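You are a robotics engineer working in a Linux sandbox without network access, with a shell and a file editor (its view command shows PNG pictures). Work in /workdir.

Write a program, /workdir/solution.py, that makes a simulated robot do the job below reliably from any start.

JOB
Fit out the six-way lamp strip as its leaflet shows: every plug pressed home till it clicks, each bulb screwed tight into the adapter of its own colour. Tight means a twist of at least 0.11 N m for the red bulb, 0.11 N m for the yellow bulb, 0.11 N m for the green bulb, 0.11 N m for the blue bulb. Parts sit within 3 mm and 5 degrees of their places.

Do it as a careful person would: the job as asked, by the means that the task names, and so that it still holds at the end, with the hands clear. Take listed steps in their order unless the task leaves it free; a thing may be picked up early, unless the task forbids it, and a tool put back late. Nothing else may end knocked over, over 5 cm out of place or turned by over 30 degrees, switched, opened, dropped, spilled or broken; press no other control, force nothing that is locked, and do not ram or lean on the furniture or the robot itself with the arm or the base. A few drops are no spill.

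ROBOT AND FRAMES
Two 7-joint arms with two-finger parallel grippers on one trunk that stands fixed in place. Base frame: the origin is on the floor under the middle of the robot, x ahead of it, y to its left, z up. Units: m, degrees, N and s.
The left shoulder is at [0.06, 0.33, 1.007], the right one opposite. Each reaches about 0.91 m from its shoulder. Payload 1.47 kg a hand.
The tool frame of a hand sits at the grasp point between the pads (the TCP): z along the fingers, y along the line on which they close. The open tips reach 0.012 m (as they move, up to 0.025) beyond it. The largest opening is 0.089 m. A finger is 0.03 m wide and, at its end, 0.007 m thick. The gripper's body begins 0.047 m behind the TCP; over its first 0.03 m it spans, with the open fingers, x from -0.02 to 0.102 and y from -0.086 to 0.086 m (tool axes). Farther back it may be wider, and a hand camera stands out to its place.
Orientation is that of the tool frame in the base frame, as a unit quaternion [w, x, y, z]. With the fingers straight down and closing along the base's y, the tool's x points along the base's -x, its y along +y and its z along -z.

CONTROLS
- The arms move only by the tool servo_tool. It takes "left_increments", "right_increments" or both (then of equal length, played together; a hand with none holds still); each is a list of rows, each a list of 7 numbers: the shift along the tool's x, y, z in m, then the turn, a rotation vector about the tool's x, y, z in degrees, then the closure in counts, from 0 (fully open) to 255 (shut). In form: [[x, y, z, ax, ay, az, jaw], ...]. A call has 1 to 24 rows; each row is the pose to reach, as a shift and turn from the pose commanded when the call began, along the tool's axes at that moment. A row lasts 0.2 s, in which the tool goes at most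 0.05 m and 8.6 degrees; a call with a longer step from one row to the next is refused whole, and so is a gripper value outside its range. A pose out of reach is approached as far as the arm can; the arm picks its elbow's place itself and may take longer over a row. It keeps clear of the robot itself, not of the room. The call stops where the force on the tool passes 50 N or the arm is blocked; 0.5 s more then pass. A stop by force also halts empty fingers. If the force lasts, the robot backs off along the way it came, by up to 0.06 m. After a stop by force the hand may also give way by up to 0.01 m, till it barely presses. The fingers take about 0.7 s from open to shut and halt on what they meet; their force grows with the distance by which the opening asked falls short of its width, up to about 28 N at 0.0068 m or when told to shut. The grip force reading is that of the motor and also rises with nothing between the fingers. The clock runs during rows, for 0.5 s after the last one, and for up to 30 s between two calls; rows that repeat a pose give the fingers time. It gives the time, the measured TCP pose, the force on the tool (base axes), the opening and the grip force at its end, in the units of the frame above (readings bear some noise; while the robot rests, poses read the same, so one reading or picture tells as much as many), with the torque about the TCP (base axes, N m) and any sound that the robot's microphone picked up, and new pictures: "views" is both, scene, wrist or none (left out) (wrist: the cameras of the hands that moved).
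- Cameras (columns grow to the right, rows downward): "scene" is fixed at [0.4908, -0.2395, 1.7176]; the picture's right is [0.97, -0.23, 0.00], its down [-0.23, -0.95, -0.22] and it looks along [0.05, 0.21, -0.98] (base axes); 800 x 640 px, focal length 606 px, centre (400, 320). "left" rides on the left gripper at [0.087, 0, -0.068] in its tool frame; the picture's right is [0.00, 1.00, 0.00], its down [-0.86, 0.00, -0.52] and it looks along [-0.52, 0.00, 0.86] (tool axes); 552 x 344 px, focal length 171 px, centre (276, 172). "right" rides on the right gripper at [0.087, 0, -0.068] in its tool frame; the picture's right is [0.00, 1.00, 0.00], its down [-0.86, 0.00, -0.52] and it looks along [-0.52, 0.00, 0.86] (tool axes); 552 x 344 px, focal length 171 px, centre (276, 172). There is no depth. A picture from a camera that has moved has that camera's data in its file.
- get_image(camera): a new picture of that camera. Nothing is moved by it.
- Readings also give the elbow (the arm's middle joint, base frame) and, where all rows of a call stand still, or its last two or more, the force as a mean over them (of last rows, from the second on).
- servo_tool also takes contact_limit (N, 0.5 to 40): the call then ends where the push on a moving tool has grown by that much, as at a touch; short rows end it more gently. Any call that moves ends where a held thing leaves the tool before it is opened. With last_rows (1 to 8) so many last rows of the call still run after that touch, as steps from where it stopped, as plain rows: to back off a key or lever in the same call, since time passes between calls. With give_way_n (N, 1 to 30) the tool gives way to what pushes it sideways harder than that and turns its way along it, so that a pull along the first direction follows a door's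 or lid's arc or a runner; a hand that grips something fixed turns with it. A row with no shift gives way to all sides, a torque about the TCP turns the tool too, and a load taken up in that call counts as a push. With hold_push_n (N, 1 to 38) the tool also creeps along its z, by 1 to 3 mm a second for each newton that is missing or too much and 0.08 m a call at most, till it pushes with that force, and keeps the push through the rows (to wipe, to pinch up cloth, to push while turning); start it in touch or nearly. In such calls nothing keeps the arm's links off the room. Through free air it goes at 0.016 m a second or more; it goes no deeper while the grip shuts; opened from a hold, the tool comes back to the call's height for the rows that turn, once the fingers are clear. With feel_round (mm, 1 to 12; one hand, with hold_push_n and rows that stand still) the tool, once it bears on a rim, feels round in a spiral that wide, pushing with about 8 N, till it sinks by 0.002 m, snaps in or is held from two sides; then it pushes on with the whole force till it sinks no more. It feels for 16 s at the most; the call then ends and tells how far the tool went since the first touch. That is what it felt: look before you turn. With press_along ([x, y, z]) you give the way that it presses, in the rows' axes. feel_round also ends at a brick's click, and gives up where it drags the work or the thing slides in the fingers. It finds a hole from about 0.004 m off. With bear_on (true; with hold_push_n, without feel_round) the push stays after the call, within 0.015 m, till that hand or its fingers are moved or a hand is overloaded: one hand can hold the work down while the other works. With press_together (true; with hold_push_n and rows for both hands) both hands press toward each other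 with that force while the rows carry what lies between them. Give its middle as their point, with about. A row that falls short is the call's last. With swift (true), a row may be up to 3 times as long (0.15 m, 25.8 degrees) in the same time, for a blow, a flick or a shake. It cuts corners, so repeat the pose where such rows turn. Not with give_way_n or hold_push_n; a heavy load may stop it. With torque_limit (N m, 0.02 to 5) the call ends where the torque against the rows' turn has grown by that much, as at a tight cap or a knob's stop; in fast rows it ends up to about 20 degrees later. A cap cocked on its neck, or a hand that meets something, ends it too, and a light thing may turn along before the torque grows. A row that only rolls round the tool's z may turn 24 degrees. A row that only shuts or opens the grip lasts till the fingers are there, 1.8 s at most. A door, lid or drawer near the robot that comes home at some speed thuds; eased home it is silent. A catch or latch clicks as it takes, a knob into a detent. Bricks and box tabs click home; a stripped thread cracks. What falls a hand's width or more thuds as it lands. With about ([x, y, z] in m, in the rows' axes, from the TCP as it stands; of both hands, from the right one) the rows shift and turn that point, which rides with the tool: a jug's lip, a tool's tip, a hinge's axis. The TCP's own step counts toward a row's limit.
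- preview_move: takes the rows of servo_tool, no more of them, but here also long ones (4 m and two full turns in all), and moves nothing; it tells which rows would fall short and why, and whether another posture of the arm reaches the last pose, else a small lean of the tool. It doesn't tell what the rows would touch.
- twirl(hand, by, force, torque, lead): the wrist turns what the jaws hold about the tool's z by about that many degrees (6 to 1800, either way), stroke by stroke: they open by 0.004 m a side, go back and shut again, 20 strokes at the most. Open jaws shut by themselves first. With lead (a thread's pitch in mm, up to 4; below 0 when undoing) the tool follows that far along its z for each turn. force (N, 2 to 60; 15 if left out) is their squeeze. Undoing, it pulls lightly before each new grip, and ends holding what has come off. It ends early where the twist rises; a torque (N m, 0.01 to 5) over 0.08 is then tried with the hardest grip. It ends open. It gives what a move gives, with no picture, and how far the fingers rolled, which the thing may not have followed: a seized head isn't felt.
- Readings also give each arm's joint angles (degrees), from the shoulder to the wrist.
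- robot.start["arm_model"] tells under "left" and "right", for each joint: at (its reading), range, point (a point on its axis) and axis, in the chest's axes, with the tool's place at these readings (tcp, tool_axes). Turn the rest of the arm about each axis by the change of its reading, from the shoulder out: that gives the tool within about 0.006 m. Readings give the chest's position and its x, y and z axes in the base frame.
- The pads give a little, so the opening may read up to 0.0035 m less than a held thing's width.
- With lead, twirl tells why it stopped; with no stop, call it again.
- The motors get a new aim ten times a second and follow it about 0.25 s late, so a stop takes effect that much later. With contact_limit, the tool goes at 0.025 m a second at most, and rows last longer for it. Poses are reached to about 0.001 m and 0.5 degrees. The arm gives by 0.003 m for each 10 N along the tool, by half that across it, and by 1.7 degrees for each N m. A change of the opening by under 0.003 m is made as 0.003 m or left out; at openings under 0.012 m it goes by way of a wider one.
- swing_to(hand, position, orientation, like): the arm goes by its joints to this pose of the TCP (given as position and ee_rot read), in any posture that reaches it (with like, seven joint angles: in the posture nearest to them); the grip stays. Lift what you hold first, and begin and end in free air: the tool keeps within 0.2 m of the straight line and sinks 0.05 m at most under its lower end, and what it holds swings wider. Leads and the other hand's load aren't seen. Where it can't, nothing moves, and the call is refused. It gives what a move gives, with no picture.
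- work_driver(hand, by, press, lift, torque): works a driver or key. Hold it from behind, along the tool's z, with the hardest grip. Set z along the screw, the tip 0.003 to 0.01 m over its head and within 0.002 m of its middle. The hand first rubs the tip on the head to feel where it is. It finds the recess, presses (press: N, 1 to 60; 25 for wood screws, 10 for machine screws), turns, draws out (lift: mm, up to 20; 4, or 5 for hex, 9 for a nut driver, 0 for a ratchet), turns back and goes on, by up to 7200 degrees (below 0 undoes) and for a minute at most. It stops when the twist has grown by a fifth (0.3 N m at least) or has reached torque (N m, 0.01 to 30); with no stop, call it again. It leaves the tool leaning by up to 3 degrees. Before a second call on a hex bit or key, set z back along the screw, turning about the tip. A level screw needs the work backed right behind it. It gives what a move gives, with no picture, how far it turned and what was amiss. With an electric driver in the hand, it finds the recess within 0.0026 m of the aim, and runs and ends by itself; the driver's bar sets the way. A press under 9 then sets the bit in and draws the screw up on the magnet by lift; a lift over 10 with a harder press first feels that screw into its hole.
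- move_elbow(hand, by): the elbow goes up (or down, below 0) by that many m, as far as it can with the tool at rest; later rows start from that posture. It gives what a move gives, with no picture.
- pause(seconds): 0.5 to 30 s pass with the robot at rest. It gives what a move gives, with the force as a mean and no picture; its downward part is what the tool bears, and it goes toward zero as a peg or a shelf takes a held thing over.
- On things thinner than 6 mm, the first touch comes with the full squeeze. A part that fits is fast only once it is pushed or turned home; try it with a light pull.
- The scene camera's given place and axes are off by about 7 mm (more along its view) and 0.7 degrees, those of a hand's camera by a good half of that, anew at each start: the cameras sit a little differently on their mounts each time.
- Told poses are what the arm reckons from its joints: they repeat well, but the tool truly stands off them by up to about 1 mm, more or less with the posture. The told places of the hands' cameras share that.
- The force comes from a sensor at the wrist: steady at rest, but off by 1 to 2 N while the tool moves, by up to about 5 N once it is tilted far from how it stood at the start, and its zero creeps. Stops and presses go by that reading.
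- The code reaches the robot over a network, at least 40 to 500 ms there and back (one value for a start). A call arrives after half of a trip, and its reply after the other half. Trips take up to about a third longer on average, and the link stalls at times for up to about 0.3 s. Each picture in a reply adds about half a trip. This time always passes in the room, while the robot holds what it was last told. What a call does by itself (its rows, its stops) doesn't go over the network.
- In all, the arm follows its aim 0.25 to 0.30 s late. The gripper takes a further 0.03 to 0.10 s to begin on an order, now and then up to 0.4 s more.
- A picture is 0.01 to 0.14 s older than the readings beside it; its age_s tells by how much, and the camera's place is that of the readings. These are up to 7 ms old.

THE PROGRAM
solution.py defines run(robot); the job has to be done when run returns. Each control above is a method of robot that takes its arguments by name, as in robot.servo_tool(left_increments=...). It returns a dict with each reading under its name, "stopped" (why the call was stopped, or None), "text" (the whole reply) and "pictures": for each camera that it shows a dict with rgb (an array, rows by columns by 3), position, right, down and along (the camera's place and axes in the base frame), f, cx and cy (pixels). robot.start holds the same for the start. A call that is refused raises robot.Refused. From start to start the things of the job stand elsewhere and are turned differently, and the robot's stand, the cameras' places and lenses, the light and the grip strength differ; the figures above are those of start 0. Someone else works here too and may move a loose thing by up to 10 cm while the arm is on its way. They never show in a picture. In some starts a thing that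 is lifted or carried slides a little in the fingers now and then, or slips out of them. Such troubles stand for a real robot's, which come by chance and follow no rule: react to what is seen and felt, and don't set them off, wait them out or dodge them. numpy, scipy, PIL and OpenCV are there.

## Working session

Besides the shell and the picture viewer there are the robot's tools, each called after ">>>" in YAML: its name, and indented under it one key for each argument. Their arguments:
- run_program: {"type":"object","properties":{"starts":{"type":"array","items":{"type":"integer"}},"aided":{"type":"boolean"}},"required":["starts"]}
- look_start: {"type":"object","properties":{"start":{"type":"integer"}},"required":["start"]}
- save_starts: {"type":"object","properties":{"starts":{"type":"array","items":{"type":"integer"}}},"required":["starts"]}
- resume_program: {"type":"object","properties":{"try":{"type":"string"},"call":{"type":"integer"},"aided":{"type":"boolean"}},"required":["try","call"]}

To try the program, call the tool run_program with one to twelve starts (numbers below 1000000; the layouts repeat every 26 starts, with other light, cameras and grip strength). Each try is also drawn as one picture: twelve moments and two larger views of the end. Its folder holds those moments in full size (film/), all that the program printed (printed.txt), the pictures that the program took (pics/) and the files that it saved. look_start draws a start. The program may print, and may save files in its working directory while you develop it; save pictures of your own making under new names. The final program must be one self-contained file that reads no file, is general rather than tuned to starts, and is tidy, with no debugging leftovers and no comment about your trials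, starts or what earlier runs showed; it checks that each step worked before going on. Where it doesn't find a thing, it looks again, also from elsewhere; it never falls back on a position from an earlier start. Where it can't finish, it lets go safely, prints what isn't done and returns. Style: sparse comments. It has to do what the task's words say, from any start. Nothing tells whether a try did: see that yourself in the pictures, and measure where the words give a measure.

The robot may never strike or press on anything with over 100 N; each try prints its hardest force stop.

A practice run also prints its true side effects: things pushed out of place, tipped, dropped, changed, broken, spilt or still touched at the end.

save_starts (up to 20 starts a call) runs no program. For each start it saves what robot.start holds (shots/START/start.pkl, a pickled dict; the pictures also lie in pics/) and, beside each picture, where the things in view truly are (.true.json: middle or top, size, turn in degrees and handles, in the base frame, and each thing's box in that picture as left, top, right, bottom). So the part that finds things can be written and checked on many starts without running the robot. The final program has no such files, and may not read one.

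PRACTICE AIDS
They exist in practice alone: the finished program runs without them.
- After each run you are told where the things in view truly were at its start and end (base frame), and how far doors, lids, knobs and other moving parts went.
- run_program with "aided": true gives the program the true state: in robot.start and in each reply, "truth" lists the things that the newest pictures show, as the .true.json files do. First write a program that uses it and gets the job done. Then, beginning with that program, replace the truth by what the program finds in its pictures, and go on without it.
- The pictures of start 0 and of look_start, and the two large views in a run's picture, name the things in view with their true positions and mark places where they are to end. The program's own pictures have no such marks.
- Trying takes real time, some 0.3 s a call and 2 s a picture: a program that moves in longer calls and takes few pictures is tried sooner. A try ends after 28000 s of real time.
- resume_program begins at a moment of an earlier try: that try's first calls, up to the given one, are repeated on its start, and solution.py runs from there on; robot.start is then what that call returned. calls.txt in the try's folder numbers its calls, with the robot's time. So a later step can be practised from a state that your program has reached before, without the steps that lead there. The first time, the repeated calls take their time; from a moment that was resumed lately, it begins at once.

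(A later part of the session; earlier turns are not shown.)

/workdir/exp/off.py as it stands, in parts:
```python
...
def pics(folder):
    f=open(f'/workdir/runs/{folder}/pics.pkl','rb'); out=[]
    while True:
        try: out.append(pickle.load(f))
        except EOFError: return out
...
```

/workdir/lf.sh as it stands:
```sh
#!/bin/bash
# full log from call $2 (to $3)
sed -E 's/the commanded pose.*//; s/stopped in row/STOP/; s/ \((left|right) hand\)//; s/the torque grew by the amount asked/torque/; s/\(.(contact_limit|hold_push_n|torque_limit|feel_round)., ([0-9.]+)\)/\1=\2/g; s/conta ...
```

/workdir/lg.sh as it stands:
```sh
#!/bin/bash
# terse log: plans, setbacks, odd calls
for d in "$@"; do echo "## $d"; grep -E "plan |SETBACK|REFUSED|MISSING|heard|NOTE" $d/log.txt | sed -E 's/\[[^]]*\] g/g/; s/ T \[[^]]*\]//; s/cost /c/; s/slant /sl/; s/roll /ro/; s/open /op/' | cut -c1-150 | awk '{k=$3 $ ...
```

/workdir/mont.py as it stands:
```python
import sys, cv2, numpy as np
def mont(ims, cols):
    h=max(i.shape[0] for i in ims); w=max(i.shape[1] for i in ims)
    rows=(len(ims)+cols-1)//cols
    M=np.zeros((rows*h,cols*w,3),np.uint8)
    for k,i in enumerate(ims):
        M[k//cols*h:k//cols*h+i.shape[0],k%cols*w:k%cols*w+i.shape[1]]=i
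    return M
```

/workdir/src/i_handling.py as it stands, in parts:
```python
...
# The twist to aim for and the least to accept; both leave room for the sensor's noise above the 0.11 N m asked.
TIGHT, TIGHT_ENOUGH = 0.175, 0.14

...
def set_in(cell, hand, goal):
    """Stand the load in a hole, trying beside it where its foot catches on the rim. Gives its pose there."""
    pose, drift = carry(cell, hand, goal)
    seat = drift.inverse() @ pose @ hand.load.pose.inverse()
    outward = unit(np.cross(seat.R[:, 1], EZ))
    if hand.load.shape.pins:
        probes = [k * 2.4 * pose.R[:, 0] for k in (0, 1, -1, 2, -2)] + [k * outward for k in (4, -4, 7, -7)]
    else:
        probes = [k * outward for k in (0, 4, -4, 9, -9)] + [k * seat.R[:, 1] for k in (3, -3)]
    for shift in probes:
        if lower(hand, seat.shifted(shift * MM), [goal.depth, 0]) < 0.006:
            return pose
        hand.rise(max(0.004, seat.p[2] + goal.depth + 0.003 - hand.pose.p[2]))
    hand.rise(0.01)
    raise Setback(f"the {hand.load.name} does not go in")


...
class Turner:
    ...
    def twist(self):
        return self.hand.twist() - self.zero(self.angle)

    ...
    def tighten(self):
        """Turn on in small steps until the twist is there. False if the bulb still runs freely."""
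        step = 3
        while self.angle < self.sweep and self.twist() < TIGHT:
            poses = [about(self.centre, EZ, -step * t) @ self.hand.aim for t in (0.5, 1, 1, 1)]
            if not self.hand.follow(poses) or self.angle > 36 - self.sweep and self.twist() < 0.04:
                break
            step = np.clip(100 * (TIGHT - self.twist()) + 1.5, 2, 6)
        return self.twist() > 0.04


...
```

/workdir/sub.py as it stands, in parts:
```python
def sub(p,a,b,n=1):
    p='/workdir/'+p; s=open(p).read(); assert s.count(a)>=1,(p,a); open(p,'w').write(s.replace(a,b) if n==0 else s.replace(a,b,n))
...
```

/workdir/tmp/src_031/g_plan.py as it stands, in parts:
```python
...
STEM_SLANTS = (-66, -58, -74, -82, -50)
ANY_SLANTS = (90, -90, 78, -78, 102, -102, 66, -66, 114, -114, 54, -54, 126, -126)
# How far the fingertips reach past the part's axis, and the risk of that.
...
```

```bash
cd /workdir && ./lg.sh runs/032_start70 && ./lg.sh runs/031_start70 | head -40; ls runs/031_start70 | grep -v cp | head -20
```

```text
## runs/032_start70
563 0 plan screw 45 blue bulb right c1.88 sl36 ro0 op52 0.7s
648 1246  NOTE bore 0.625 at -26
649 1248 NOTE screwed blue bulb 724 sw 45 sl 36 [ 0.3  0.2 -0. ]
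## runs/031_start70
11 16 plan stand_up 0 red bulb left c0.89 sl66 ro0 op57 0.8s
15 40 NOTE pick red bulb left c0.82 sl66 d10 op57 ->23
29 62 NOTE boxed ['yellow adapter', 'blue bulb'] 19s
29 62 plan lay_down 0 yellow adapter left c6.78 sl114 ro10 op46 6.1s
35 96 NOTE pick yellow adapter left c6.16 sl114 d-3 op46 ->14
48 119 NOTE boxed [] 12s
48 119 plan stand_up 0 night light left c2.04 sl66 ro0 op55 5.7s
52 140 NOTE pick night light left c1.99 sl66 d10 op55 ->19
59 154 REFUSED swing_to left [-13   7  22 155 -58 -21 -35] [444.4 123.5 834.9] it found no way ther
67 166 plan plug_in 30 night light left c0.83 sl0 ro0 op59 1.6s
67 166 NOTE pick night light left c0.83 sl0 d5 op59 ->31
     93 216.4 l servo 8 ('hold_push_n', 26) g 46.7 F [-4.6, 1.3, 23.8]  heard: snap
96 221 plan lay_down 0 night light left c1.09 sl-90 ro0 op85 4.2s
100 229 NOTE pick night light left c1.06 END op85 ->14
112 248 plan stand_up 0 night light right c1.59 sl58 ro0 op59 2.7s
123 264 NOTE pick night light right c1.18 sl58 d11 op59 ->19
139 290 plan plug_in 30 night light left c1.75 sl-12 ro0 op59 4.5s
139 290 NOTE pick night light left c1.75 sl-12 d6 op59 ->31
     157 325.4 l servo 8 ('hold_push_n', 26) g 46.7 F [-4.7, 2.7, 23.3]  heard: snap
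160 330 plan stand_up 0 yellow adapter left c1.36 sl74 ro0 op53 5.7s
164 346 NOTE pick yellow adapter left c1.33 sl74 d10 op53 ->19
178 372 plan plug_in 30 yellow adapter left c0.87 sl0 ro0 op53 1.1s
178 372 NOTE pick yellow adapter left c0.87 sl0 d10 op53 ->31
     194 397.2 l servo 8 ('hold_push_n', 26) g 40.3 F [-5.7, 1.4, 24.9]  heard: snap
197 402 plan stand_up 0 red adapter left c1.64 sl82 ro-10 op49 3.4s
202 416   found red adapter MISSING
202 416 SETBACK the red adapter is not where it was
205 420 plan stand_up 0 green adapter right c3.95 sl74 ro10 op49 10.4s
211 441 NOTE pick green adapter right c3.73 sl74 d3 op53 ->19
227 467 plan plug_in 30 green adapter left c1.19 sl0 ro0 op53 2.2s
227 467 NOTE pick green adapter left c1.19 sl0 d10 op53 ->31
     244 498.4 l servo 8 ('hold_push_n', 26) g 40.8 F [-4.7, 0.8, 22.2]  heard: snap
247 503 plan plug_in 30 blue adapter left c0.78 sl24 ro-0 op53 2.3s
251 512 NOTE pick blue adapter left c0.81 sl24 d10 op53 ->31
     265 538.0 l servo 8 ('hold_push_n', 26) g 40.8 F [-5.6, 2.2, 22.4]  heard: snap
268 543 plan stand_up 0 red adapter left c2.55 sl82 ro-10 op49 0.9s
272 554 NOTE pick red adapter left c2.48 sl82 d9 op49 ->19
285 578 plan plug_in 30 red adapter left c1.67 sl-12 ro0 op53 2.0s
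285 578 NOTE pick red adapter left c1.67 sl-12 d3 op53 ->31
calls.txt
film
film.png
g3
g5
log.txt
pics
pics.pkl
printed.txt
solution.py
```

View /workdir/tmp/a.png

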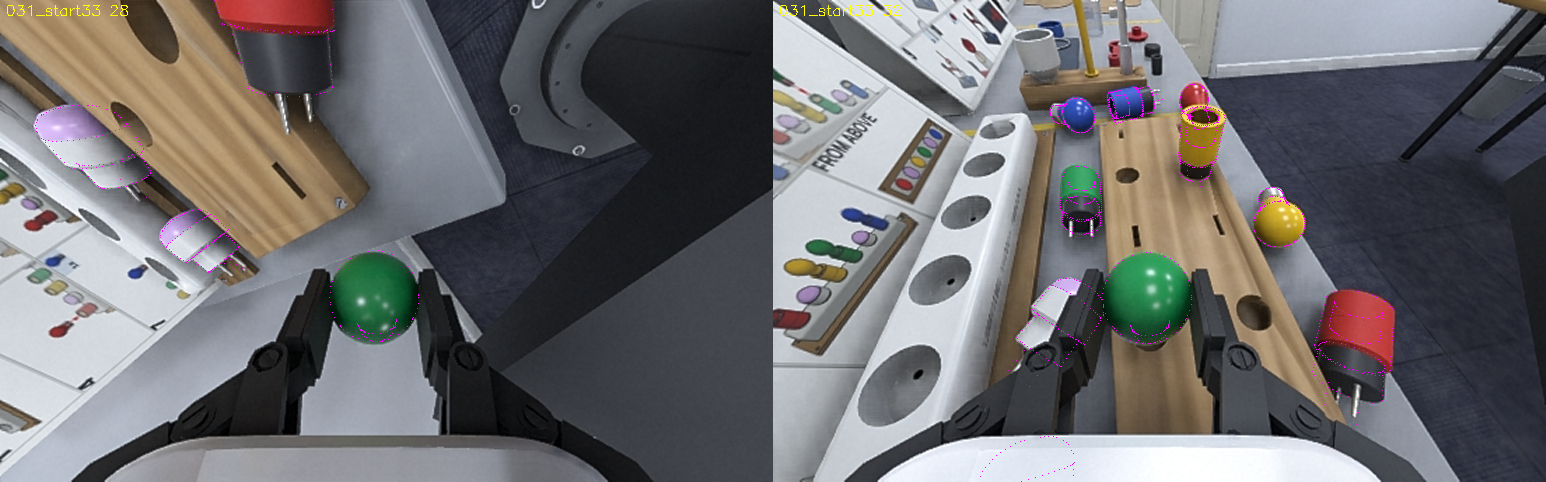

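```bash
cd /workdir && export PYTHONPATH=$PYTHONPATH:exp OMP_NUM_THREADS=1; cat > exp/tk.py <<'EOF'
# usage: tk.py folder name -> changes in the true place of things with that name
from off import *
last=None
for r in pics(sys.argv[1]):
    T=sorted([(np.round(np.array(t['centre'])*1e3).astype(int).tolist(),t['tilt'],t['yaw']) for t in r['truth'] or [] if sys.argv[2] in t['name']])
    if T and T!=last: print(r['n'],T)
    last=T or last
EOF
python3 exp/tk.py 031_start70 night | head -40; W=160 ./lf.sh 031_start70 72 96
```

```text
6 [([425, 259, 754], 90, -112.0), ([497, 202, 754], 90, 150.0)]
59 [([425, 259, 754], 90, -112.0), ([498, 202, 793], 90, 150.0)]
64 [([417, 71, 801], 1, 147.0), ([425, 259, 754], 90, -112.0)]
72 [([417, 72, 773], 0, 148.0), ([425, 259, 754], 90, -112.0)]
76 [([418, 72, 813], 0, 147.0), ([425, 259, 754], 90, -112.0)]
78 [([425, 259, 754], 90, -112.0), ([566, 236, 822], 0, 178.0)]
98 [([425, 259, 754], 90, -112.0), ([565, 234, 781], 0, -180.0)]
107 [([426, 259, 794], 90, -112.0), ([565, 234, 781], 0, -180.0)]
109 [([416, 169, 802], 91, -136.0), ([565, 234, 781], 0, -180.0)]
121 [([418, 171, 778], 90, -135.0), ([565, 234, 781], 0, -180.0)]
132 [([419, 170, 817], 90, -136.0), ([565, 234, 781], 0, -180.0)]
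136 [([417, 73, 802], 1, 167.0), ([565, 234, 781], 0, -180.0)]
145 [([416, 71, 773], 0, 167.0), ([565, 234, 781], 0, -180.0)]
149 [([416, 70, 812], 0, 167.0), ([565, 234, 781], 0, -180.0)]
152 [([565, 234, 781], 0, -180.0), ([700, 99, 822], 0, -179.0)]
162 [([565, 234, 781], 0, -180.0), ([701, 98, 781], 1, 180.0)]
72 173 look 111 drift [-0.6 0.3 -0.5]
72 173 review night light [417.6 72.7 771.9] tilt 0 ERR [ 0.6 0.7 -1.1] tilt 0 yaw 148.0 pins 150/-0
73 176.2 l servo 12 cl=6 [418.1 72.9 802.3] g 58.9 F [0.0,-0.3,-0.3] T [0.04,0.0,0.01] 
74 177.8 l servo 1 [418. 73. 802.3] g 46.7 F [0.1,-0.3,-0.4] T [0.04,0.01,0.01] 
75 179.0 l servo 3 [418.4 72.9 842. ] g 46.7 F [-0.2,-0.2,-1.0] T [0.04,-0.02,0.01] 
76 179 look 90 drift [-0.5 -0.5 -0.3]
76 179 load [ 0.5 0. 17.5] [ 0.1 -0. -57.3] night light [419.3 72.3 811.9] tilt 0 ERR [ 1.3 0.3 -1.1] tilt 0 yaw 147.0 pins 150/-0
77 180.4 l swing 0 [566.6 236. 852.4] g 46.7 F [0.2,-0.3,-0.8] T [0.06,0.03,0.01] [ 12 17 -2 116 1 48 -35]
78 180 look 122 drift [-1.2 -1.9 0.3]
78 180 load [ 0.5 0. 17.5] [ 0.1 -0. -57.3] night light [566.7 235.1 822.6] tilt 0 ERR [ 0.7 -0.9 0.6] tilt 0 yaw 178.0 pins -180/0
79 181.8 l servo 3 [566.5 236.4 832.8] g 46.7 F [0.0,0.0,-1.0] T [-0.01,0.01,0.02] 
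80 183.9 l servo 11 cl=3 [567.3 236.5 828.3] g 46.7 F [-0.1,-0.4,-0.2] T [0.06,-0.01,0.01] STOP 7: force; 
80 184 lower -> 18.7
81 189.9 l servo 21 push=5 tl=0.06 [568. 236.3 828. ] g 46.7 F [-0.8,-0.7,4.8] T [-0.05,0.04,0.01] 
82 191.5 l servo 5 push=1 [566.5 237.6 828.1] g 46.7 F [-0.1,-0.2,0.1] T [0.01,0.04,0.01] 
83 192.4 l servo 1 [566.7 237.1 833.3] g 46.7 F [0.0,-0.1,-0.7] T [0.01,0.0,0.0] 
84 194.2 l servo 6 [566.5 238.9 833.3] g 46.7 F [0.0,-0.3,-0.8] T [0.04,0.0,0.0] 
85 196.2 l servo 11 cl=3 [567.3 238.9 828.1] g 46.7 F [-0.2,-0.2,0.0] T [0.04,-0.01,0.01] STOP 7: force; 
85 196 lower -> 18.5
86 202.6 l servo 21 push=5 tl=0.06 [567.6 238.4 828.2] g 46.7 F [0.1,-0.7,4.5] T [0.04,0.05,0.03] 
87 204.2 l servo 5 push=1 [567.1 239. 828.1] g 46.7 F [0.0,-0.2,0.0] T [0.06,-0.01,0.0] 
88 205.0 l servo 1 [566.9 239.3 832.8] g 46.7 F [-0.1,-0.3,-1.1] T [0.03,-0.02,-0.01] 
89 206.8 l servo 6 [566.4 234. 833.3] g 46.7 F [-0.2,-0.4,-0.6] T [0.06,-0.03,0.0] 
90 208.8 l servo 11 cl=3 [566.5 233.5 828.2] g 46.7 F [-0.2,-0.4,0.0] T [0.05,-0.02,0.01] STOP 7: force; 
90 209 lower -> 18.6
91 212.8 l servo 21 push=5 tl=0.06 [565.8 234.2 824.6] g 46.7 F [0.1,0.1,-0.4] T [0.05,0.01,0.05] STOP 13: torque; 
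92 214.2 l servo 6 push=9 tl=0.1 [566.4 234.1 819.8] g 46.7 F [-0.1,0.4,0.1] T [0.02,-0.01,-0.13] STOP 5: torque; 
92 214 twist -0.130
93 216.4 l servo 8 push=26 [566.6 233.9 810.4] g 46.7 F [-4.6,1.3,23.8] T [-0.01,-0.01,0.01] heard: snap
94 219.0 l servo 10 push=1 [564.7 234.7 810.1] g 46.7 F [0.1,-0.2,2.4] T [0.03,-0.03,0.0] 
95 220.0 l servo 1 [564.4 234.7 809. ] g 53.6 F [-0.1,-0.2,-0.3] T [0.03,-0.01,0.01] 
96 221.2 l servo 3 [564.8 235. 861.5] g 53.6 F [-0.2,-0.4,-0.5] T [0.06,-0.02,0.0] 
96 221 == checkpoint
96 221 plan lay_down 0 night light left cost 1.09 slant -90 roll 0 open 85 4.2s
```

View /workdir/runs/032_start70/film.png

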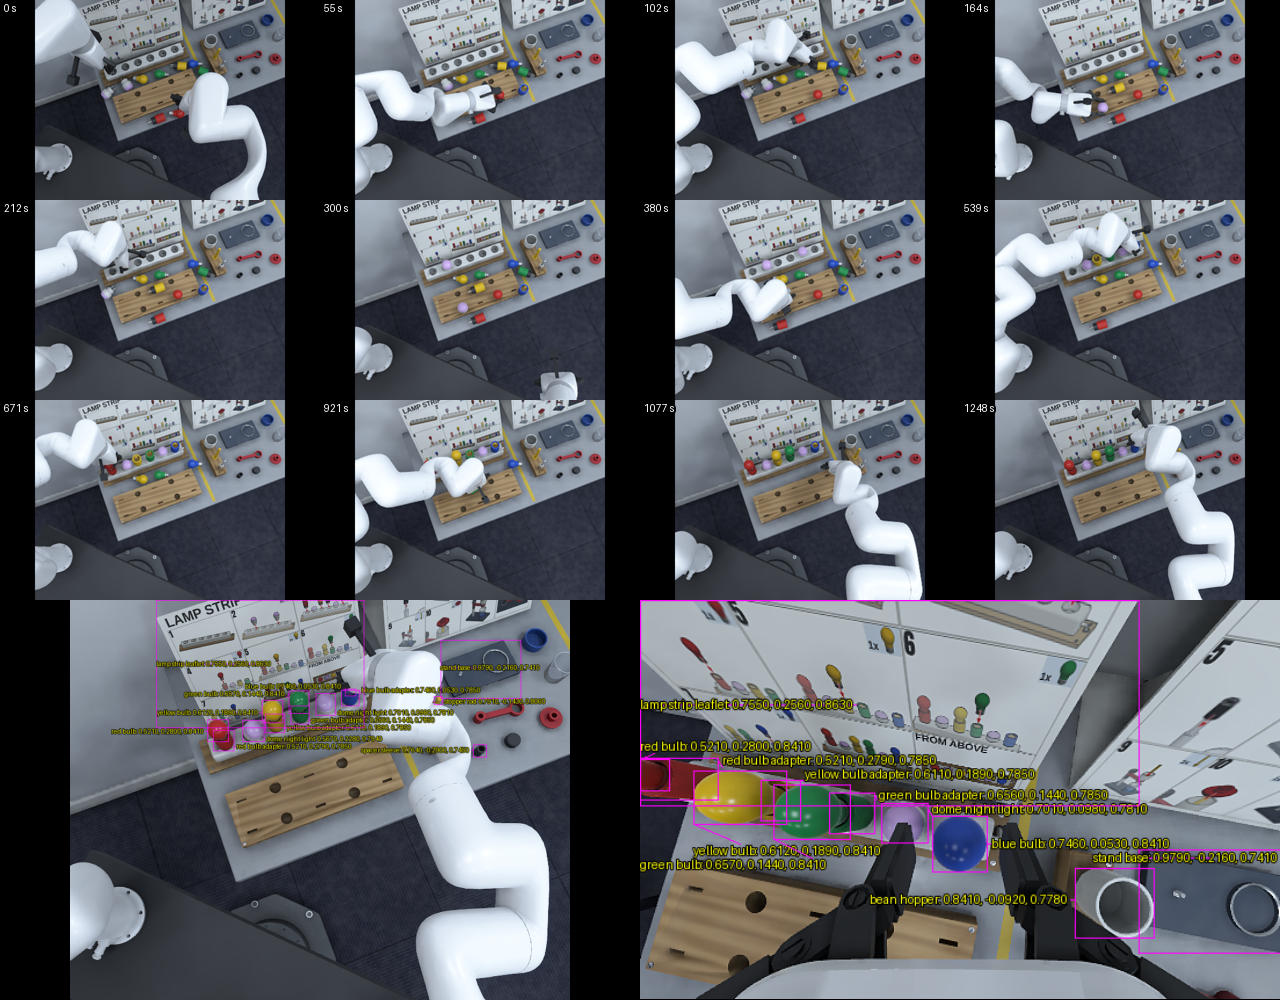

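```bash
cd /workdir && export PYTHONPATH=$PYTHONPATH:exp OMP_NUM_THREADS=1; python3 exp/tk.py 032_start70 night; python3 - <<'EOF'
from off import *
for r in pics('031_start70'):
    if r['n']>500: print(r['n'],[(t['centre'],t['tilt']) for t in r['truth'] if 'night' in t['name']])
EOF
W=150 ./lf.sh 032_start70 636 649; sed -n '88,96p' runs/032_start70/calls.txt | cut -c1-150; sed -n '88,96p' runs/031_start70/calls.txt | cut -c1-150
```

```text
566 [([567, 228, 794], 21, 146.0), ([701, 98, 781], 0, 180.0)]
532 [([0.565, 0.234, 0.781], 0), ([0.701, 0.098, 0.781], 1)]
534 [([0.565, 0.234, 0.781], 0), ([0.701, 0.098, 0.781], 1)]
537 [([0.565, 0.234, 0.781], 0), ([0.701, 0.098, 0.781], 1)]
541 [([0.565, 0.234, 0.781], 0), ([0.701, 0.098, 0.781], 1)]
543 [([0.565, 0.234, 0.781], 0), ([0.701, 0.098, 0.781], 1)]
548 [([0.565, 0.234, 0.781], 0), ([0.701, 0.098, 0.781], 1)]
550 [([0.565, 0.234, 0.781], 0), ([0.701, 0.098, 0.781], 1)]
553 [([0.565, 0.234, 0.781], 0), ([0.701, 0.098, 0.781], 1)]
557 [([0.565, 0.234, 0.781], 0), ([0.701, 0.098, 0.781], 1)]
560 [([0.565, 0.234, 0.781], 0), ([0.701, 0.098, 0.781], 1)]
566 [([0.565, 0.234, 0.781], 0), ([0.701, 0.098, 0.781], 1)]
636 1229.7 r servo 2 push=3 ('tl',np.float64(0.13063553620074927)) [742.4 47.2 869. ] g 43.5 F [-1.8,-1.7,2.8] T [0.22,-0.1,-0.04] 
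637 1230.8 r servo 2 push=3 ('tl',np.float64(0.12063959691218279)) [741.1 48.5 868.9] g 43.5 F [-2.2,-1.7,3.5] T [0.34,-0.06,0.02] 
638 1231.8 r servo 2 push=3 ('tl',np.float64(0.10737082179850072)) [740.3 49.2 868.8] g 43.5 F [-2.1,-2.4,3.0] T [0.25,-0.08,0.07] 
639 1232.8 r servo 2 push=3 ('tl',np.float64(0.09290440678036072)) [739.2 50.7 868.8] g 43.5 F [-0.2,-1.8,2.0] T [0.36,-0.19,0.12] 
640 1234.4 r servo 6 push=3 ('tl',np.float64(0.07709586627996445)) [739.2 53.7 868.3] g 43.5 F [0.2,-2.3,2.3] T [0.26,-0.11,0.0] STOP 6: torque; 
640 1234 run_down False -0.141
641 1235.4 r servo 1 [739.1 53.6 868.1] g 52.5 F [-0.9,-1.9,0.8] T [0.27,-0.06,0.14] 
641 1235 bore -0.139 at 31
642 1238.2 r servo 11 [743.6 47.3 868.2] g 52.5 F [-1.3,-1.4,-0.3] T [0.22,-0.16,-0.08] 
643 1239.7 r servo 1 [744.1 46.4 868. ] g 44.5 F [-1.1,-1.3,0.1] T [0.18,-0.13,-0.07] 
644 1241.1 r servo 4 [743.7 46.5 868. ] g 44.5 F [-1.2,-1.9,-0.3] T [0.25,-0.16,0.04] 
645 1242.5 r servo 4 [742.8 47. 868.3] g 44.5 F [-0.9,-1.6,0.0] T [0.21,-0.17,0.11] 
646 1243.9 r servo 4 [742.5 47.4 867.9] g 44.5 F [-0.9,-2.1,0.0] T [0.22,-0.16,0.15] 
647 1245.3 r servo 4 [742. 47.7 867.9] g 44.0 F [-0.1,-2.2,0.2] T [0.26,-0.2,0.63] 
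647 1245 tighten True 0.612
648 1246.3 r servo 1 [741.8 48. 867.8] g 52.8 F [-1.3,-2.1,-0.2] T [0.29,-0.18,0.0] 
648 1246 NOTE bore 0.625 at -26
649 1247.5 r servo 3 [741.8 48. 917.6] g 52.8 F [-1.4,-2.0,0.2] T [0.25,-0.17,-0.01] 
649 1248 NOTE screwed blue bulb 724 sw 45 sl 36 [ 0.3 0.2 -0. ]
88 203.3 s servo_tool
89 205.1 s servo_tool
90 207.1 s servo_tool
91 212.5 s servo_tool
92 214.3 s servo_tool
93 216.5 s servo_tool
94 219.1 s servo_tool
95 220.1 s servo_tool
96 221.3 s servo_tool
88 205.0 s servo_tool
89 206.8 s servo_tool
90 208.8 s servo_tool
91 212.8 s servo_tool
92 214.2 s servo_tool
93 216.4 s servo_tool
94 219.0 s servo_tool
95 220.0 s servo_tool
96 221.2 s servo_tool
```

```bash
cd /workdir && python3 - <<'EOF'
from sub import *
sub('src/i_handling.py','TIGHT, TIGHT_ENOUGH = 0.175, 0.14','TIGHT, TIGHT_ENOUGH = 0.15, 0.13')
sub('src/i_handling.py','''        step = 3
        while self.angle''','''        step = 2
        while self.angle''')
sub('src/i_handling.py','np.clip(100 * (TIGHT - self.twist()) + 1.5, 2, 6)','np.clip(80 * (TIGHT - self.twist()) + 0.8, 1, 6)')
sub('src/i_handling.py','[goal.depth, 0]) < 0.006:','[goal.depth, 0]) < 0.45 * goal.depth:')
sub('src/g_plan.py','114, -114, 54, -54, 126, -126)','114, -114, 50, -50, 126, -126)')
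EOF
cat src/c_vision.py; cat src/e_arm.py
```

```text
# ---------------------------------------------------------------- vision

# Per colour: the mix of r, g, b that tells it, and the share of brightness from which it counts.
COLOURS = {"red": ((1, -0.8, -0.2), 0.34, 0.50), "yellow": ((0.5, 0.5, -1), 0.36, 0.48),
           "green": ((-0.6, 1, -0.4), 0.14, 0.27), "blue": ((-0.4, -0.6, 1), 0.24, 0.36),
           "lilac": ((1.5, -3, 1.5), 0.04, 0.09)}
DARK = np.full(3, -1 / 3)
MOUNT_SPREAD = np.array([0.003, 0.003, 0.005, 0.006, 0.006, 0.006])
ARM_SPREAD = np.array([0.0005] * 3 + [0.0012] * 3)
# Outline of a wide open finger as its hand's camera sees it: from, to, outward (tool frame, mm).
FINGER_EDGES = np.array([[(-12, 44.7, 10.9), (11, 44.7, 10.9), (0, -1, 1)],
                         [(-14.9, 44.7, -18), (-14.9, 44.7, 8), (-1, -1, 0)],
                         [(14.3, 47.5, 11.4), (14.3, 50, 11.4), (1, 0, 1)],
                         [(15.2, 51.8, 3), (15.2, 51.8, 10), (1, 1, 0)]])


def ramp(x, low, high):
    return np.clip((x - low) / (high - low), 0, 1)


class View:
    def __init__(self, picture, camera, mount=np.zeros(6), to_tool=None, gap=0.0):
        axes = np.c_[picture["right"], picture["down"], picture["along"]]
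        self.told = Pose(picture["position"], Rotation.from_matrix(axes).as_matrix())
        self.camera, self.tool, self.gap = camera, to_tool and self.told @ to_tool, gap
        self.screens = gripper_boxes(self.tool, gap, with_camera=False) if to_tool else []
        self.place(mount)
        self.f, self.middle = picture["f"], np.array([picture["cx"], picture["cy"]]) - 0.5
        rgb = cv2.GaussianBlur(np.asarray(picture["rgb"], np.float32), (0, 0), 0.6)
        high, low = rgb.max(2), rgb.min(2)
        grey = rgb[(high > 70) & (high < 245) & (high - low < 0.25 * high)]
        light = grey[np.argsort(grey[:, 1])[len(grey) * 3 // 5:]]
        self.rgb = rgb * (175 / np.median(light, 0) if len(grey) > 500 else 1)
        self.glare = ramp(low, 225, 245)
        self.masks = {}

    def place(self, mount, arm_error=np.zeros(6)):
        """Set the camera's true pose. drift takes poses as the arm reckons them to true ones."""
        self.pose = self.told.nudged(mount + arm_error)
        self.drift = self.pose @ self.told.nudged(mount).inverse()

    def project(self, points):
        c = self.pose.local(points)
        return self.middle + self.f * c[..., :2] / np.maximum(c[..., 2:], 1e-3)

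    def cast(self, pixels, height):
        rays = np.insert((np.asarray(pixels) - self.middle) / self.f, 2, 1, -1) @ self.pose.R.T
        return self.pose.p + rays * (height - self.pose.p[2]) / np.minimum(rays[..., 2:], -1e-3)

    def sample(self, image, pixels):
        flat = pixels.reshape(-1, 2).T[::-1]
        planes = image.reshape(*image.shape[:2], -1)
        values = [map_coordinates(planes[..., k], flat, order=1) for k in range(planes.shape[2])]
        return np.stack(values, -1).reshape(pixels.shape[:-1] + image.shape[2:])

    def mask(self, name):
        if name not in self.masks:
            r, g, b = cv2.GaussianBlur(self.rgb, (0, 0), 0.6).transpose(2, 0, 1)
            high, low = np.maximum(np.maximum(r, g), b), np.minimum(np.minimum(r, g), b)
            plain = 1 - ramp((high - low) / (high + 25), 0.14, 0.26)
            if name == "wood":
                m = ramp(np.minimum(r - g, g - b) / (high + 10), 0.05, 0.10) * (1 - self.mask("yellow"))
            elif name == "dark":
                m = plain * (1 - ramp(high, 60, 105))
            elif name == "pale":
                m = plain * ramp(high, 130, 200)
            else:
                lead = {"red": r - np.maximum(g, b), "yellow": np.minimum(r, g) - b, "green": g - np.maximum(r, b),
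                        "blue": b - np.maximum(r, g), "lilac": np.minimum(r, b) - g}[name]
                m = ramp(lead / (high + 10), *COLOURS[name][1:]) * ramp(high, 40, 65)
            self.masks[name] = m.astype(np.float32)
        return self.masks[name]

    def sees(self, points, solids=(), margin=3):
        pixels = self.project(points)
        seen = (pixels > margin).all(-1) & (pixels < 2 * self.middle - margin).all(-1)
        rays = unit(self.pose.p - points)
        for solid, slack in [(s, -0.7 * MM) for s in solids] + [(s, 1.5 * MM) for s in self.screens]:
            reach = dot(solid.centre - points, rays)
            miss = np.linalg.norm(points + np.maximum(reach, 0)[:, None] * rays - solid.centre, axis=1)
            near = np.flatnonzero(seen & (miss < solid.size))
            if len(near):
                limit = np.linalg.norm(self.pose.p - points[near], axis=1) - 0.035
                step = np.maximum(reach[near] - solid.size, 2 * MM)
                for _ in range(24):
                    d = solid.distance(points[near] + np.minimum(step, limit)[:, None] * rays[near])
                    seen[near[d < slack]] = False
                    step += np.maximum(d - slack, 1.5 * MM)
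        return seen

    def edges(self, points, normals, cues, reach):
        """Look across each expected edge. Gives pixels per metre of shift, the offset found, and whether found."""
        flat = (normals @ self.pose.R)[:, :2]
        length = np.linalg.norm(flat, axis=1, keepdims=True)
        gain = normals * self.f / (self.pose.local(points)[:, 2:] * length)
        steps = np.arange(-np.ceil(reach) - 1, np.ceil(reach) + 1.1, 0.5)
        colours = self.sample(self.rgb, self.project(points)[:, None] + steps[:, None] * (flat / length)[:, None])
        fall, steps = colours[:, :-3] - colours[:, 3:], steps[:-3] + 0.75
        strength = np.where(cues.any(1)[:, None], dot(fall, cues[:, None]), np.abs(fall).mean(2))
        a, b, c = strength[:, :-2], strength[:, 1:-1], strength[:, 2:]
        peaks = np.where((b >= a) & (b > c), b, 0)
        k = (peaks / (1 + (steps[1:-1] / reach) ** 2)).argmax(1)
        a, b, c, peak = (s[np.arange(len(k)), k] for s in (a, b, c, peaks))
        offset = steps[k + 1] + 0.25 * (a - c) / np.minimum(a - 2 * b + c, -1e-6)
        return gain, offset, peak > 9

    def plan(self, name, frame, half, step):
        """A mask as it would look from straight above, on the plane of a level frame."""
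        x, y = np.meshgrid(*(np.arange(-h, h + step / 2, step) for h in half))
        pixels = self.project(frame.at(np.stack([x, y, 0 * x], -1))).astype(np.float32)
        return cv2.remap(self.mask(name), pixels, None, cv2.INTER_LINEAR)


def twist_rows(points, gain, frame):
    """How offsets change as the points shift and turn with a frame, in its own axes."""
    return np.c_[gain @ frame.R, np.cross(points - frame.p, gain) @ frame.R]


def robust_solve(rows, offsets, prior_rows, prior_offsets, scale, noise=1.0):
    x = np.zeros(rows.shape[1])
    for k in range(6):
        weight = 1 / (1 + ((offsets - rows @ x) / (scale * max(1, 3 - k))) ** 2) / noise ** 2
        x = np.linalg.solve(rows.T @ (rows * weight[:, None]) + prior_rows.T @ prior_rows,
                            rows.T @ (weight * offsets) + prior_rows.T @ prior_offsets)
    return x


def bench_edges(view, bench, parts, reach):
    points, tangents, out, which = bench.edges()
    rays = view.pose.p - points
    normals = unit(np.cross(tangents, rays))
    normals *= np.sign(dot(normals, out))[:, None]
    depth = np.maximum(bench.strip.p[2] - points[:, 2], 0) * which
    at_rim = bench.strip.local(points + rays * (depth / rays[:, 2])[:, None])
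    in_well = np.linalg.norm(at_rim[:, None] - SOCKETS, axis=2).min(1) < SOCKET_RADIUS - 1.5 * MM
    seen = view.sees(points, parts, reach + 3) & (in_well | (depth < MM)) & (unit(rays)[:, 2] > 0.45)
    points, which = points[seen], which[seen]
    gain, offset, found = view.edges(points, normals[seen], np.tile(DARK, (len(points), 1)), reach)
    return points[found], gain[found], offset[found], which[found]


def finger_edges(view, reach):
    tool, t = view.drift @ view.tool, np.linspace(0, 1, 7)[:, None]
    first, last, out = (np.concatenate([e, e * [1, -1, 1]]) for e in FINGER_EDGES.transpose(1, 0, 2))
    points = tool.at((first[:, None] + t * (last - first)[:, None]).reshape(-1, 3) * MM)
    tangents, out = (np.repeat(v @ tool.R.T, len(t), 0) for v in (last - first, out))
    normals = unit(np.cross(tangents, view.pose.p - points))
    normals *= np.sign(dot(normals, out))[:, None]
    gain, offset, found = view.edges(points, normals, np.tile(DARK, (len(points), 1)), reach)
    return points[found], gain[found], offset[found]


def well_contrast(view, centres, radius):
    """For each row of centres, how much darker the picture is within the radius than just outside."""
    ring, light = heading(np.arange(12) * 30), view.rgb.mean(2)
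    dim, bright = (view.sample(light, view.project(centres[:, :, None] + (radius + by) * ring)) for by in (-0.004, 0.004))
    return np.clip(bright - dim, -40, 40).mean((1, 2))


def shift_bench(views, bench):
    """Slide a roughly known bench to where its holes and sockets show best."""
    across = np.arange(-0.06, 0.061, 0.004)
    shifts = grid(across, across, np.arange(-0.04, 0.041, 0.008))
    score = sum(well_contrast(view, shifts[:, None] + centres, radius) for view in views for centres, radius in
                ((bench.rack.at(HOLES), HOLE_RADIUS), (bench.strip.at(SOCKETS), SOCKET_RADIUS)))
    return Bench(*(frame.shifted(shifts[score.argmax()]) for frame in (bench.rack, bench.strip)))


def find_bench(view):
    """The rack as a wooden oblong and the strip as a row of wells beside it, or None."""
    step, best = 0.004, (0, None)
    blobs = cv2.morphologyEx((view.mask("wood") > 0.5).astype(np.uint8), cv2.MORPH_OPEN, np.ones((7, 7)))
    outlines = sorted(cv2.findContours(blobs, cv2.RETR_EXTERNAL, cv2.CHAIN_APPROX_SIMPLE)[0], key=cv2.contourArea)
    for outline in outlines[-2:]:
        rough = view.pose.p[2] - 1.0
        (x, y), (w, h), yaw = cv2.minAreaRect(view.cast(outline[:, 0], rough)[:, :2].astype(np.float32))
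        spot, yaw = np.array([x, y, rough]), yaw + 90 * (h > w)
        for scale in 2 * RACK_HALF[0] / max(w, h) * np.arange(0.9, 1.25, 0.02):
            for by in np.arange(-8, 8.1, 1):
                frame = level(*(view.pose.p + scale * (spot - view.pose.p)), yaw + by)
                wood = view.plan("wood", frame, RACK_HALF + 0.1, step) - 0.5
                stencil = np.pad(np.ones(np.rint(2 * RACK_HALF[::-1] / step).astype(int)), 4, constant_values=-1)
                _, score, _, at = cv2.minMaxLoc(cv2.matchTemplate(wood, stencil.astype(np.float32), cv2.TM_CCORR))
                if score > best[0]:
                    shift = (np.array(at) + (np.array(stencil.shape[::-1]) - 1) / 2) * step - RACK_HALF - 0.1
                    best = (score, frame @ Pose(np.r_[shift, 0]))
    if best[1] is None:
        return None
    rack, best = best[1], (0, None)
    shifts = grid(np.arange(-0.08, 0.08, 0.003), np.arange(0.12, 0.26, 0.003), [STRIP_HEIGHT - RACK_HEIGHT])
    for flip in (0, 180):
        frame = rack @ level(0, 0, 0, flip)
        for by in np.arange(-6, 6.1, 1.5):
            score = well_contrast(view, frame.at(shifts[:, None] + SOCKETS @ turn(EZ, by).T), SOCKET_RADIUS)
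            if score.max() > best[0]:
                best = (score.max(), Bench(frame, frame @ level(*shifts[score.argmax()], by)))
    if best[0] < 22:
        return None
    return fit_bench([view], best[1], {view.camera: np.zeros(6)}, reaches=(5, 4, 3, 2, 2), free="bench")[0]


def fit_bench(views, bench, mounts, parts=(), reaches=(9, 7, 5, 3, 2, 1.5, 1.5), free="bench, mounts, arm"):
    """Fit the bench, the cameras' mounting errors and the arm's error in each view to rims and fingers."""
    cameras = sorted({v.camera for v in views})
    held = np.full(6, 1e-6)
    spread = [np.full(8, 1.0 if "bench" in free else 1e-6)]
    spread += [MOUNT_SPREAD * (2 if c == "scene" else 1) if "mounts" in free else held for c in cameras]
    spread = np.concatenate(spread + [ARM_SPREAD if "arm" in free and v.tool else held for v in views])
    state = np.zeros(len(spread))
    state[8:8 + 6 * len(cameras)] = np.concatenate([mounts[c] for c in cameras])
    expected = state * (spread < 1e-5)
    frames = [bench.rack, bench.strip]
    for reach in reaches:
        rows, offsets = [], []
        for i, view in enumerate(views):
            mount, own = 8 + 6 * cameras.index(view.camera), 8 + 6 * (len(cameras) + i)
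            view.place(state[mount:mount + 6], state[own:own + 6])
            points, gain, offset, which = bench_edges(view, Bench(*frames), parts, reach)
            block = np.zeros((len(points), len(state)))
            for k, frame in enumerate(frames):
                block[:, 4 * k:4 * k + 4] = twist_rows(points, gain, frame)[:, [0, 1, 2, 5]] * (which == k)[:, None]
            block[:, mount:mount + 6] = block[:, own:own + 6] = -twist_rows(points, gain, view.pose)
            rows.append(block)
            offsets.append(offset)
            view.matches = int((np.abs(offset) < 0.7).sum())
            if view.gap > 0.088 and "mounts" in free:
                points, gain, offset = finger_edges(view, reach)
                rows.append(np.zeros((len(points), len(state))))
                rows[-1][:, mount:mount + 6] = -twist_rows(points, gain, view.pose)
                offsets.append(offset)
        same_table = np.zeros(len(state))
        same_table[[2, 6]] = -1, 1
        misfit = STRIP_HEIGHT - RACK_HEIGHT - (frames[1].p[2] - frames[0].p[2])
        x = robust_solve(np.vstack(rows), np.concatenate(offsets), np.vstack([np.diag(1 / spread), same_table / 3e-4]),
                         np.r_[(expected - state) / spread, misfit / 3e-4], max(0.4, reach / 4))
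        frames = [f @ level(*x[4 * k:4 * k + 3], np.degrees(x[4 * k + 3])) for k, f in enumerate(frames)]
        state[8:] += x[8:]
    return Bench(*frames), {**mounts, **{c: state[8 + 6 * k:14 + 6 * k] for k, c in enumerate(cameras)}}
# ---------------------------------------------------------------- arms

# Balls round the links at zero angles: the joint they follow, ahead of and above the shoulder, radius.
LINK_BALLS = np.array([(0, 0, -0.2, 0.065), (0, 0, -0.1, 0.065), (0, 0, 0, 0.075), (2, 0, 0.1, 0.065),
                       (2, 0, 0.2, 0.06), (3, 0.05, 0.29, 0.075), (4, -0.01, 0.36, 0.055), (4, -0.025, 0.44, 0.05),
                       (5, -0.025, 0.52, 0.055), (5, -0.025, 0.61, 0.07), (6, -0.1, 0.62, 0.05),
                       (6, -0.1, 0.68, 0.047), (7, -0.1, 0.76, 0.06), (7, -0.1, 0.84, 0.055), (7, -0.19, 0.8, 0.035)])
ARM_BALLS = 12
# The other arm's root while it is parked: toward the middle and above its shoulder.
PARKED_BALLS = np.array([(0, -0.1), (0, 0), (0.05, 0.09), (0.095, 0.18), (0.095, 0.28)])


class Chain:
    """The kinematics of one arm, for many postures at once."""

    def __init__(self, start, hand):
        model = start["arm_model"][hand]
        chest = Pose(start["chest position"], np.transpose(start["chest axes"]))
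        self.at = np.radians(model["at"])
        self.low, self.high = np.radians(model["range"]).T
        self.pivots, self.axes = chest.at(model["point"]), unit(model["axis"]) @ chest.R.T
        self.end = chest @ Pose(model["tcp"], Rotation.from_matrix(np.transpose(model["tool_axes"])).as_matrix())
        self.crosses = np.cross(np.eye(3), self.axes[:, None])
        self.shoulder, self.random = self.pivots[1], np.random.default_rng(0)
        self.neighbour = self.shoulder * [1, -1, 1] + PARKED_BALLS @ [np.sign(self.shoulder[1]) * EY, EZ]
        self.owners, self.radii = LINK_BALLS[:, 0].astype(int), LINK_BALLS[:, 3]
        R, t = (a[0, self.owners] for a in self.links(np.zeros((1, 7))))
        self.centres = np.einsum("kij,ki->kj", R, self.shoulder + LINK_BALLS[:, 1:3] @ [EX, EZ] - t)

    def links(self, q):
        R, t = np.zeros((len(q), 8, 3, 3)), np.zeros((len(q), 8, 3))
        R[:, 0] = np.eye(3)
        for i, (K, pivot) in enumerate(zip(self.crosses, self.pivots)):
            by = (q[:, i] - self.at[i])[:, None, None]
            R[:, i + 1] = R[:, i] @ (np.eye(3) + np.sin(by) * K + (1 - np.cos(by)) * (K @ K))
            t[:, i + 1] = t[:, i] + (R[:, i] - R[:, i + 1]) @ pivot
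        return R, t

    def tool(self, q):
        """Place, axes and Jacobian of the tool. A shift of 0.25 m counts like a turn of one radian."""
        R, t = self.links(q)
        p = R[:, 7] @ self.end.p + t[:, 7]
        axes, pivots = (np.einsum("nkij,kj->nki", R[:, :7], v) for v in (self.axes, self.pivots))
        return p, R[:, 7] @ self.end.R, np.concatenate([4 * np.cross(axes, p[:, None] - pivots - t[:, :7]), axes], 2)

    def balls(self, q):
        R, t = (a[:, self.owners] for a in self.links(q))
        return np.einsum("nkij,kj->nki", R, self.centres) + t

    def solve(self, p, R, q, rounds=30):
        """Postures near q that reach p and, unless it is None, R; and which of them do."""
        for _ in range(rounds):
            at, axes, J = self.tool(q)
            error = 4 * (p - at)
            if R is not None:
                M = R @ axes.transpose(0, 2, 1)
                sine = (M[:, [2, 0, 1], [1, 2, 0]] - M[:, [1, 2, 0], [2, 0, 1]]) / 2
                angle = np.arctan2(np.linalg.norm(sine, axis=1), (np.trace(M, axis1=1, axis2=2) - 1) / 2)
                error = np.c_[error, unit(sine) * angle[:, None]]
            J = J[..., :error.shape[1]]
            step = (J @ np.linalg.solve(J.transpose(0, 2, 1) @ J + 0.002 * np.eye(J.shape[2]), error[..., None]))[..., 0]
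            q = np.clip(q + step / np.maximum(1, np.abs(step).max(1, keepdims=True) / 0.5),
                        self.low + 0.1, self.high - 0.1)
        return q, np.linalg.norm(error, axis=1) < 0.003

    def room(self, q, solids):
        """How far the links stay from the solids, and the hand and wrist from the roots of both arms."""
        balls = self.balls(q)
        own = np.linalg.norm(balls[:, 9:, None] - balls[:, None, :5], axis=3) - self.radii[9:, None] - self.radii[:5]
        other = np.linalg.norm(balls[:, 8:, None] - self.neighbour, axis=3) - self.radii[8:, None] - 0.07
        return np.min([own.min((1, 2)) - 0.018, other.min((1, 2)) - 0.055,
                       clearance(balls[:, 3:ARM_BALLS], self.radii[3:ARM_BALLS], solids, 0.03)], 0)

    def strain(self, q):
        """A cost for postures near the joints' ends, near a singularity, or with the elbow swung out."""
        slack = np.minimum(q - self.low, self.high - q)
        ease = np.linalg.svd(self.tool(q)[2], compute_uv=False)[:, -1]
        return (12 * (np.maximum(0.5 - slack, 0) ** 2).sum(1) + 60 * np.maximum(0.3 - ease, 0) ** 2
                + 0.4 * q[:, 2] ** 2)

    def postures(self, stations, near, solids, seeds=12):
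        """For stations (hover pose, working pose, further poses): postures at the hover pose and their costs."""
        hover, work, *further = ([np.repeat([getattr(pose, k) for pose in poses], seeds, 0) for k in "pR"]
                                 for poses in zip(*stations))
        out = work[0] - self.shoulder
        q = self.random.uniform([-0.5, -0.2, -0.7, 1, -2.6, -1, -2.7], [0.5, 0.8, 0.7, 2.2, 2.6, 1.8, 2.7], (len(out), 7))
        q[:, 0] += np.arctan2(out[:, 1], out[:, 0]) * np.sign(self.axes[0, 2])
        q[1::2, 4] /= 4
        q[::seeds] = near
        q, fine = self.solve(*work, q, 25)
        cost, room = self.strain(q), self.room(q, solids)
        for p, R in (*further, hover):
            moved, reached = self.solve(p, R, q, 8)
            fine &= reached
            change = np.abs(moved - q).max(1) - np.linalg.norm(R - work[1], axis=(1, 2))
            cost = np.maximum(cost, self.strain(moved) + 3 * np.maximum(change - 0.5, 0))
            room = np.minimum(room, self.room(moved, solids))
        cost = np.where(fine & (room > 0.004), cost + 2 * shortfall(room, 0.025), np.inf)
        return moved.reshape(-1, seeds, 7), cost.reshape(-1, seeds)

    def passable(self, first, last, body, solids, margin, ceiling, stride):
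        q = np.linspace(first, last, 3 + int(np.abs(last - first).max() / 0.06))
        p, R, _ = self.tool(q)
        stray = np.linalg.norm(np.cross(p - p[0], unit(p[-1] - p[0])), axis=1).max()
        return (np.abs(last - first).max() < stride and stray < (0.15 if np.isinf(ceiling) else 0.05)
                and p[:, 2].max() < ceiling and p[:, 2].min() > p[[0, -1], 2].min() - 0.035
                and self.room(q, solids).min() > min(0.004, self.room(q[:1], solids)[0] - 0.002)
                and body.room(p, R, solids, 0.02).min() > margin)

    def route(self, first, last, body, solids, keep_low, stride=np.inf, least_rise=0.0):
        """Postures to swing through from first to last, as few and as low as can be, or None."""
        p, R, _ = self.tool(np.array([first, last]))
        room = body.room(p, R, solids, 0.02).min()
        margin = min(0.012, room - 0.3 * abs(room) - 0.1 * MM)
        count = 3 + int(max(np.abs(last - first).max() / 0.45, np.linalg.norm(p[1] - p[0]) / 0.1))
        out = (p - self.shoulder) * [1, 1, 0]
        bow = np.linspace(*np.linalg.norm(out, axis=1), count)[:, None] * heading(np.linspace(*map(bearing, out), count))
        for rise, bend in product(least_rise + np.array([0, 0.03, 0.06, 0.1, 0.16, 0.24, 0.32]), (0.3, 1, -0.4)):
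            line = (1 - bend) * np.linspace(*p, count) + bend * (self.shoulder + bow)
            line[:, 2] = np.maximum(np.linspace(*p[:, 2], count), p[:, 2].min() + rise)
            ends = self.solve(line[[0, -1]], R, np.array([first, last]), 12)[0]
            path = np.vstack([first, self.solve(line, None, np.linspace(*ends, count), 12)[0], last])
            ceiling, hops = line[:, 2].max() + 0.04 if keep_low else np.inf, [0]
            while hops[-1] is not None and hops[-1] < len(path) - 1:
                hops.append(next((k for k in range(len(path) - 1, hops[-1], -1) if self.passable(
                    path[hops[-1]], path[k], body, solids, margin, ceiling, stride)), None))
            if hops[-1] is not None:
                return path[hops[1:]]
        return None


def effort(first, last):
    change = np.abs(last - first)
    return 0.15 * change.max(-1) + 0.05 * change.sum(-1) + 0.25 * change[..., 4]
```

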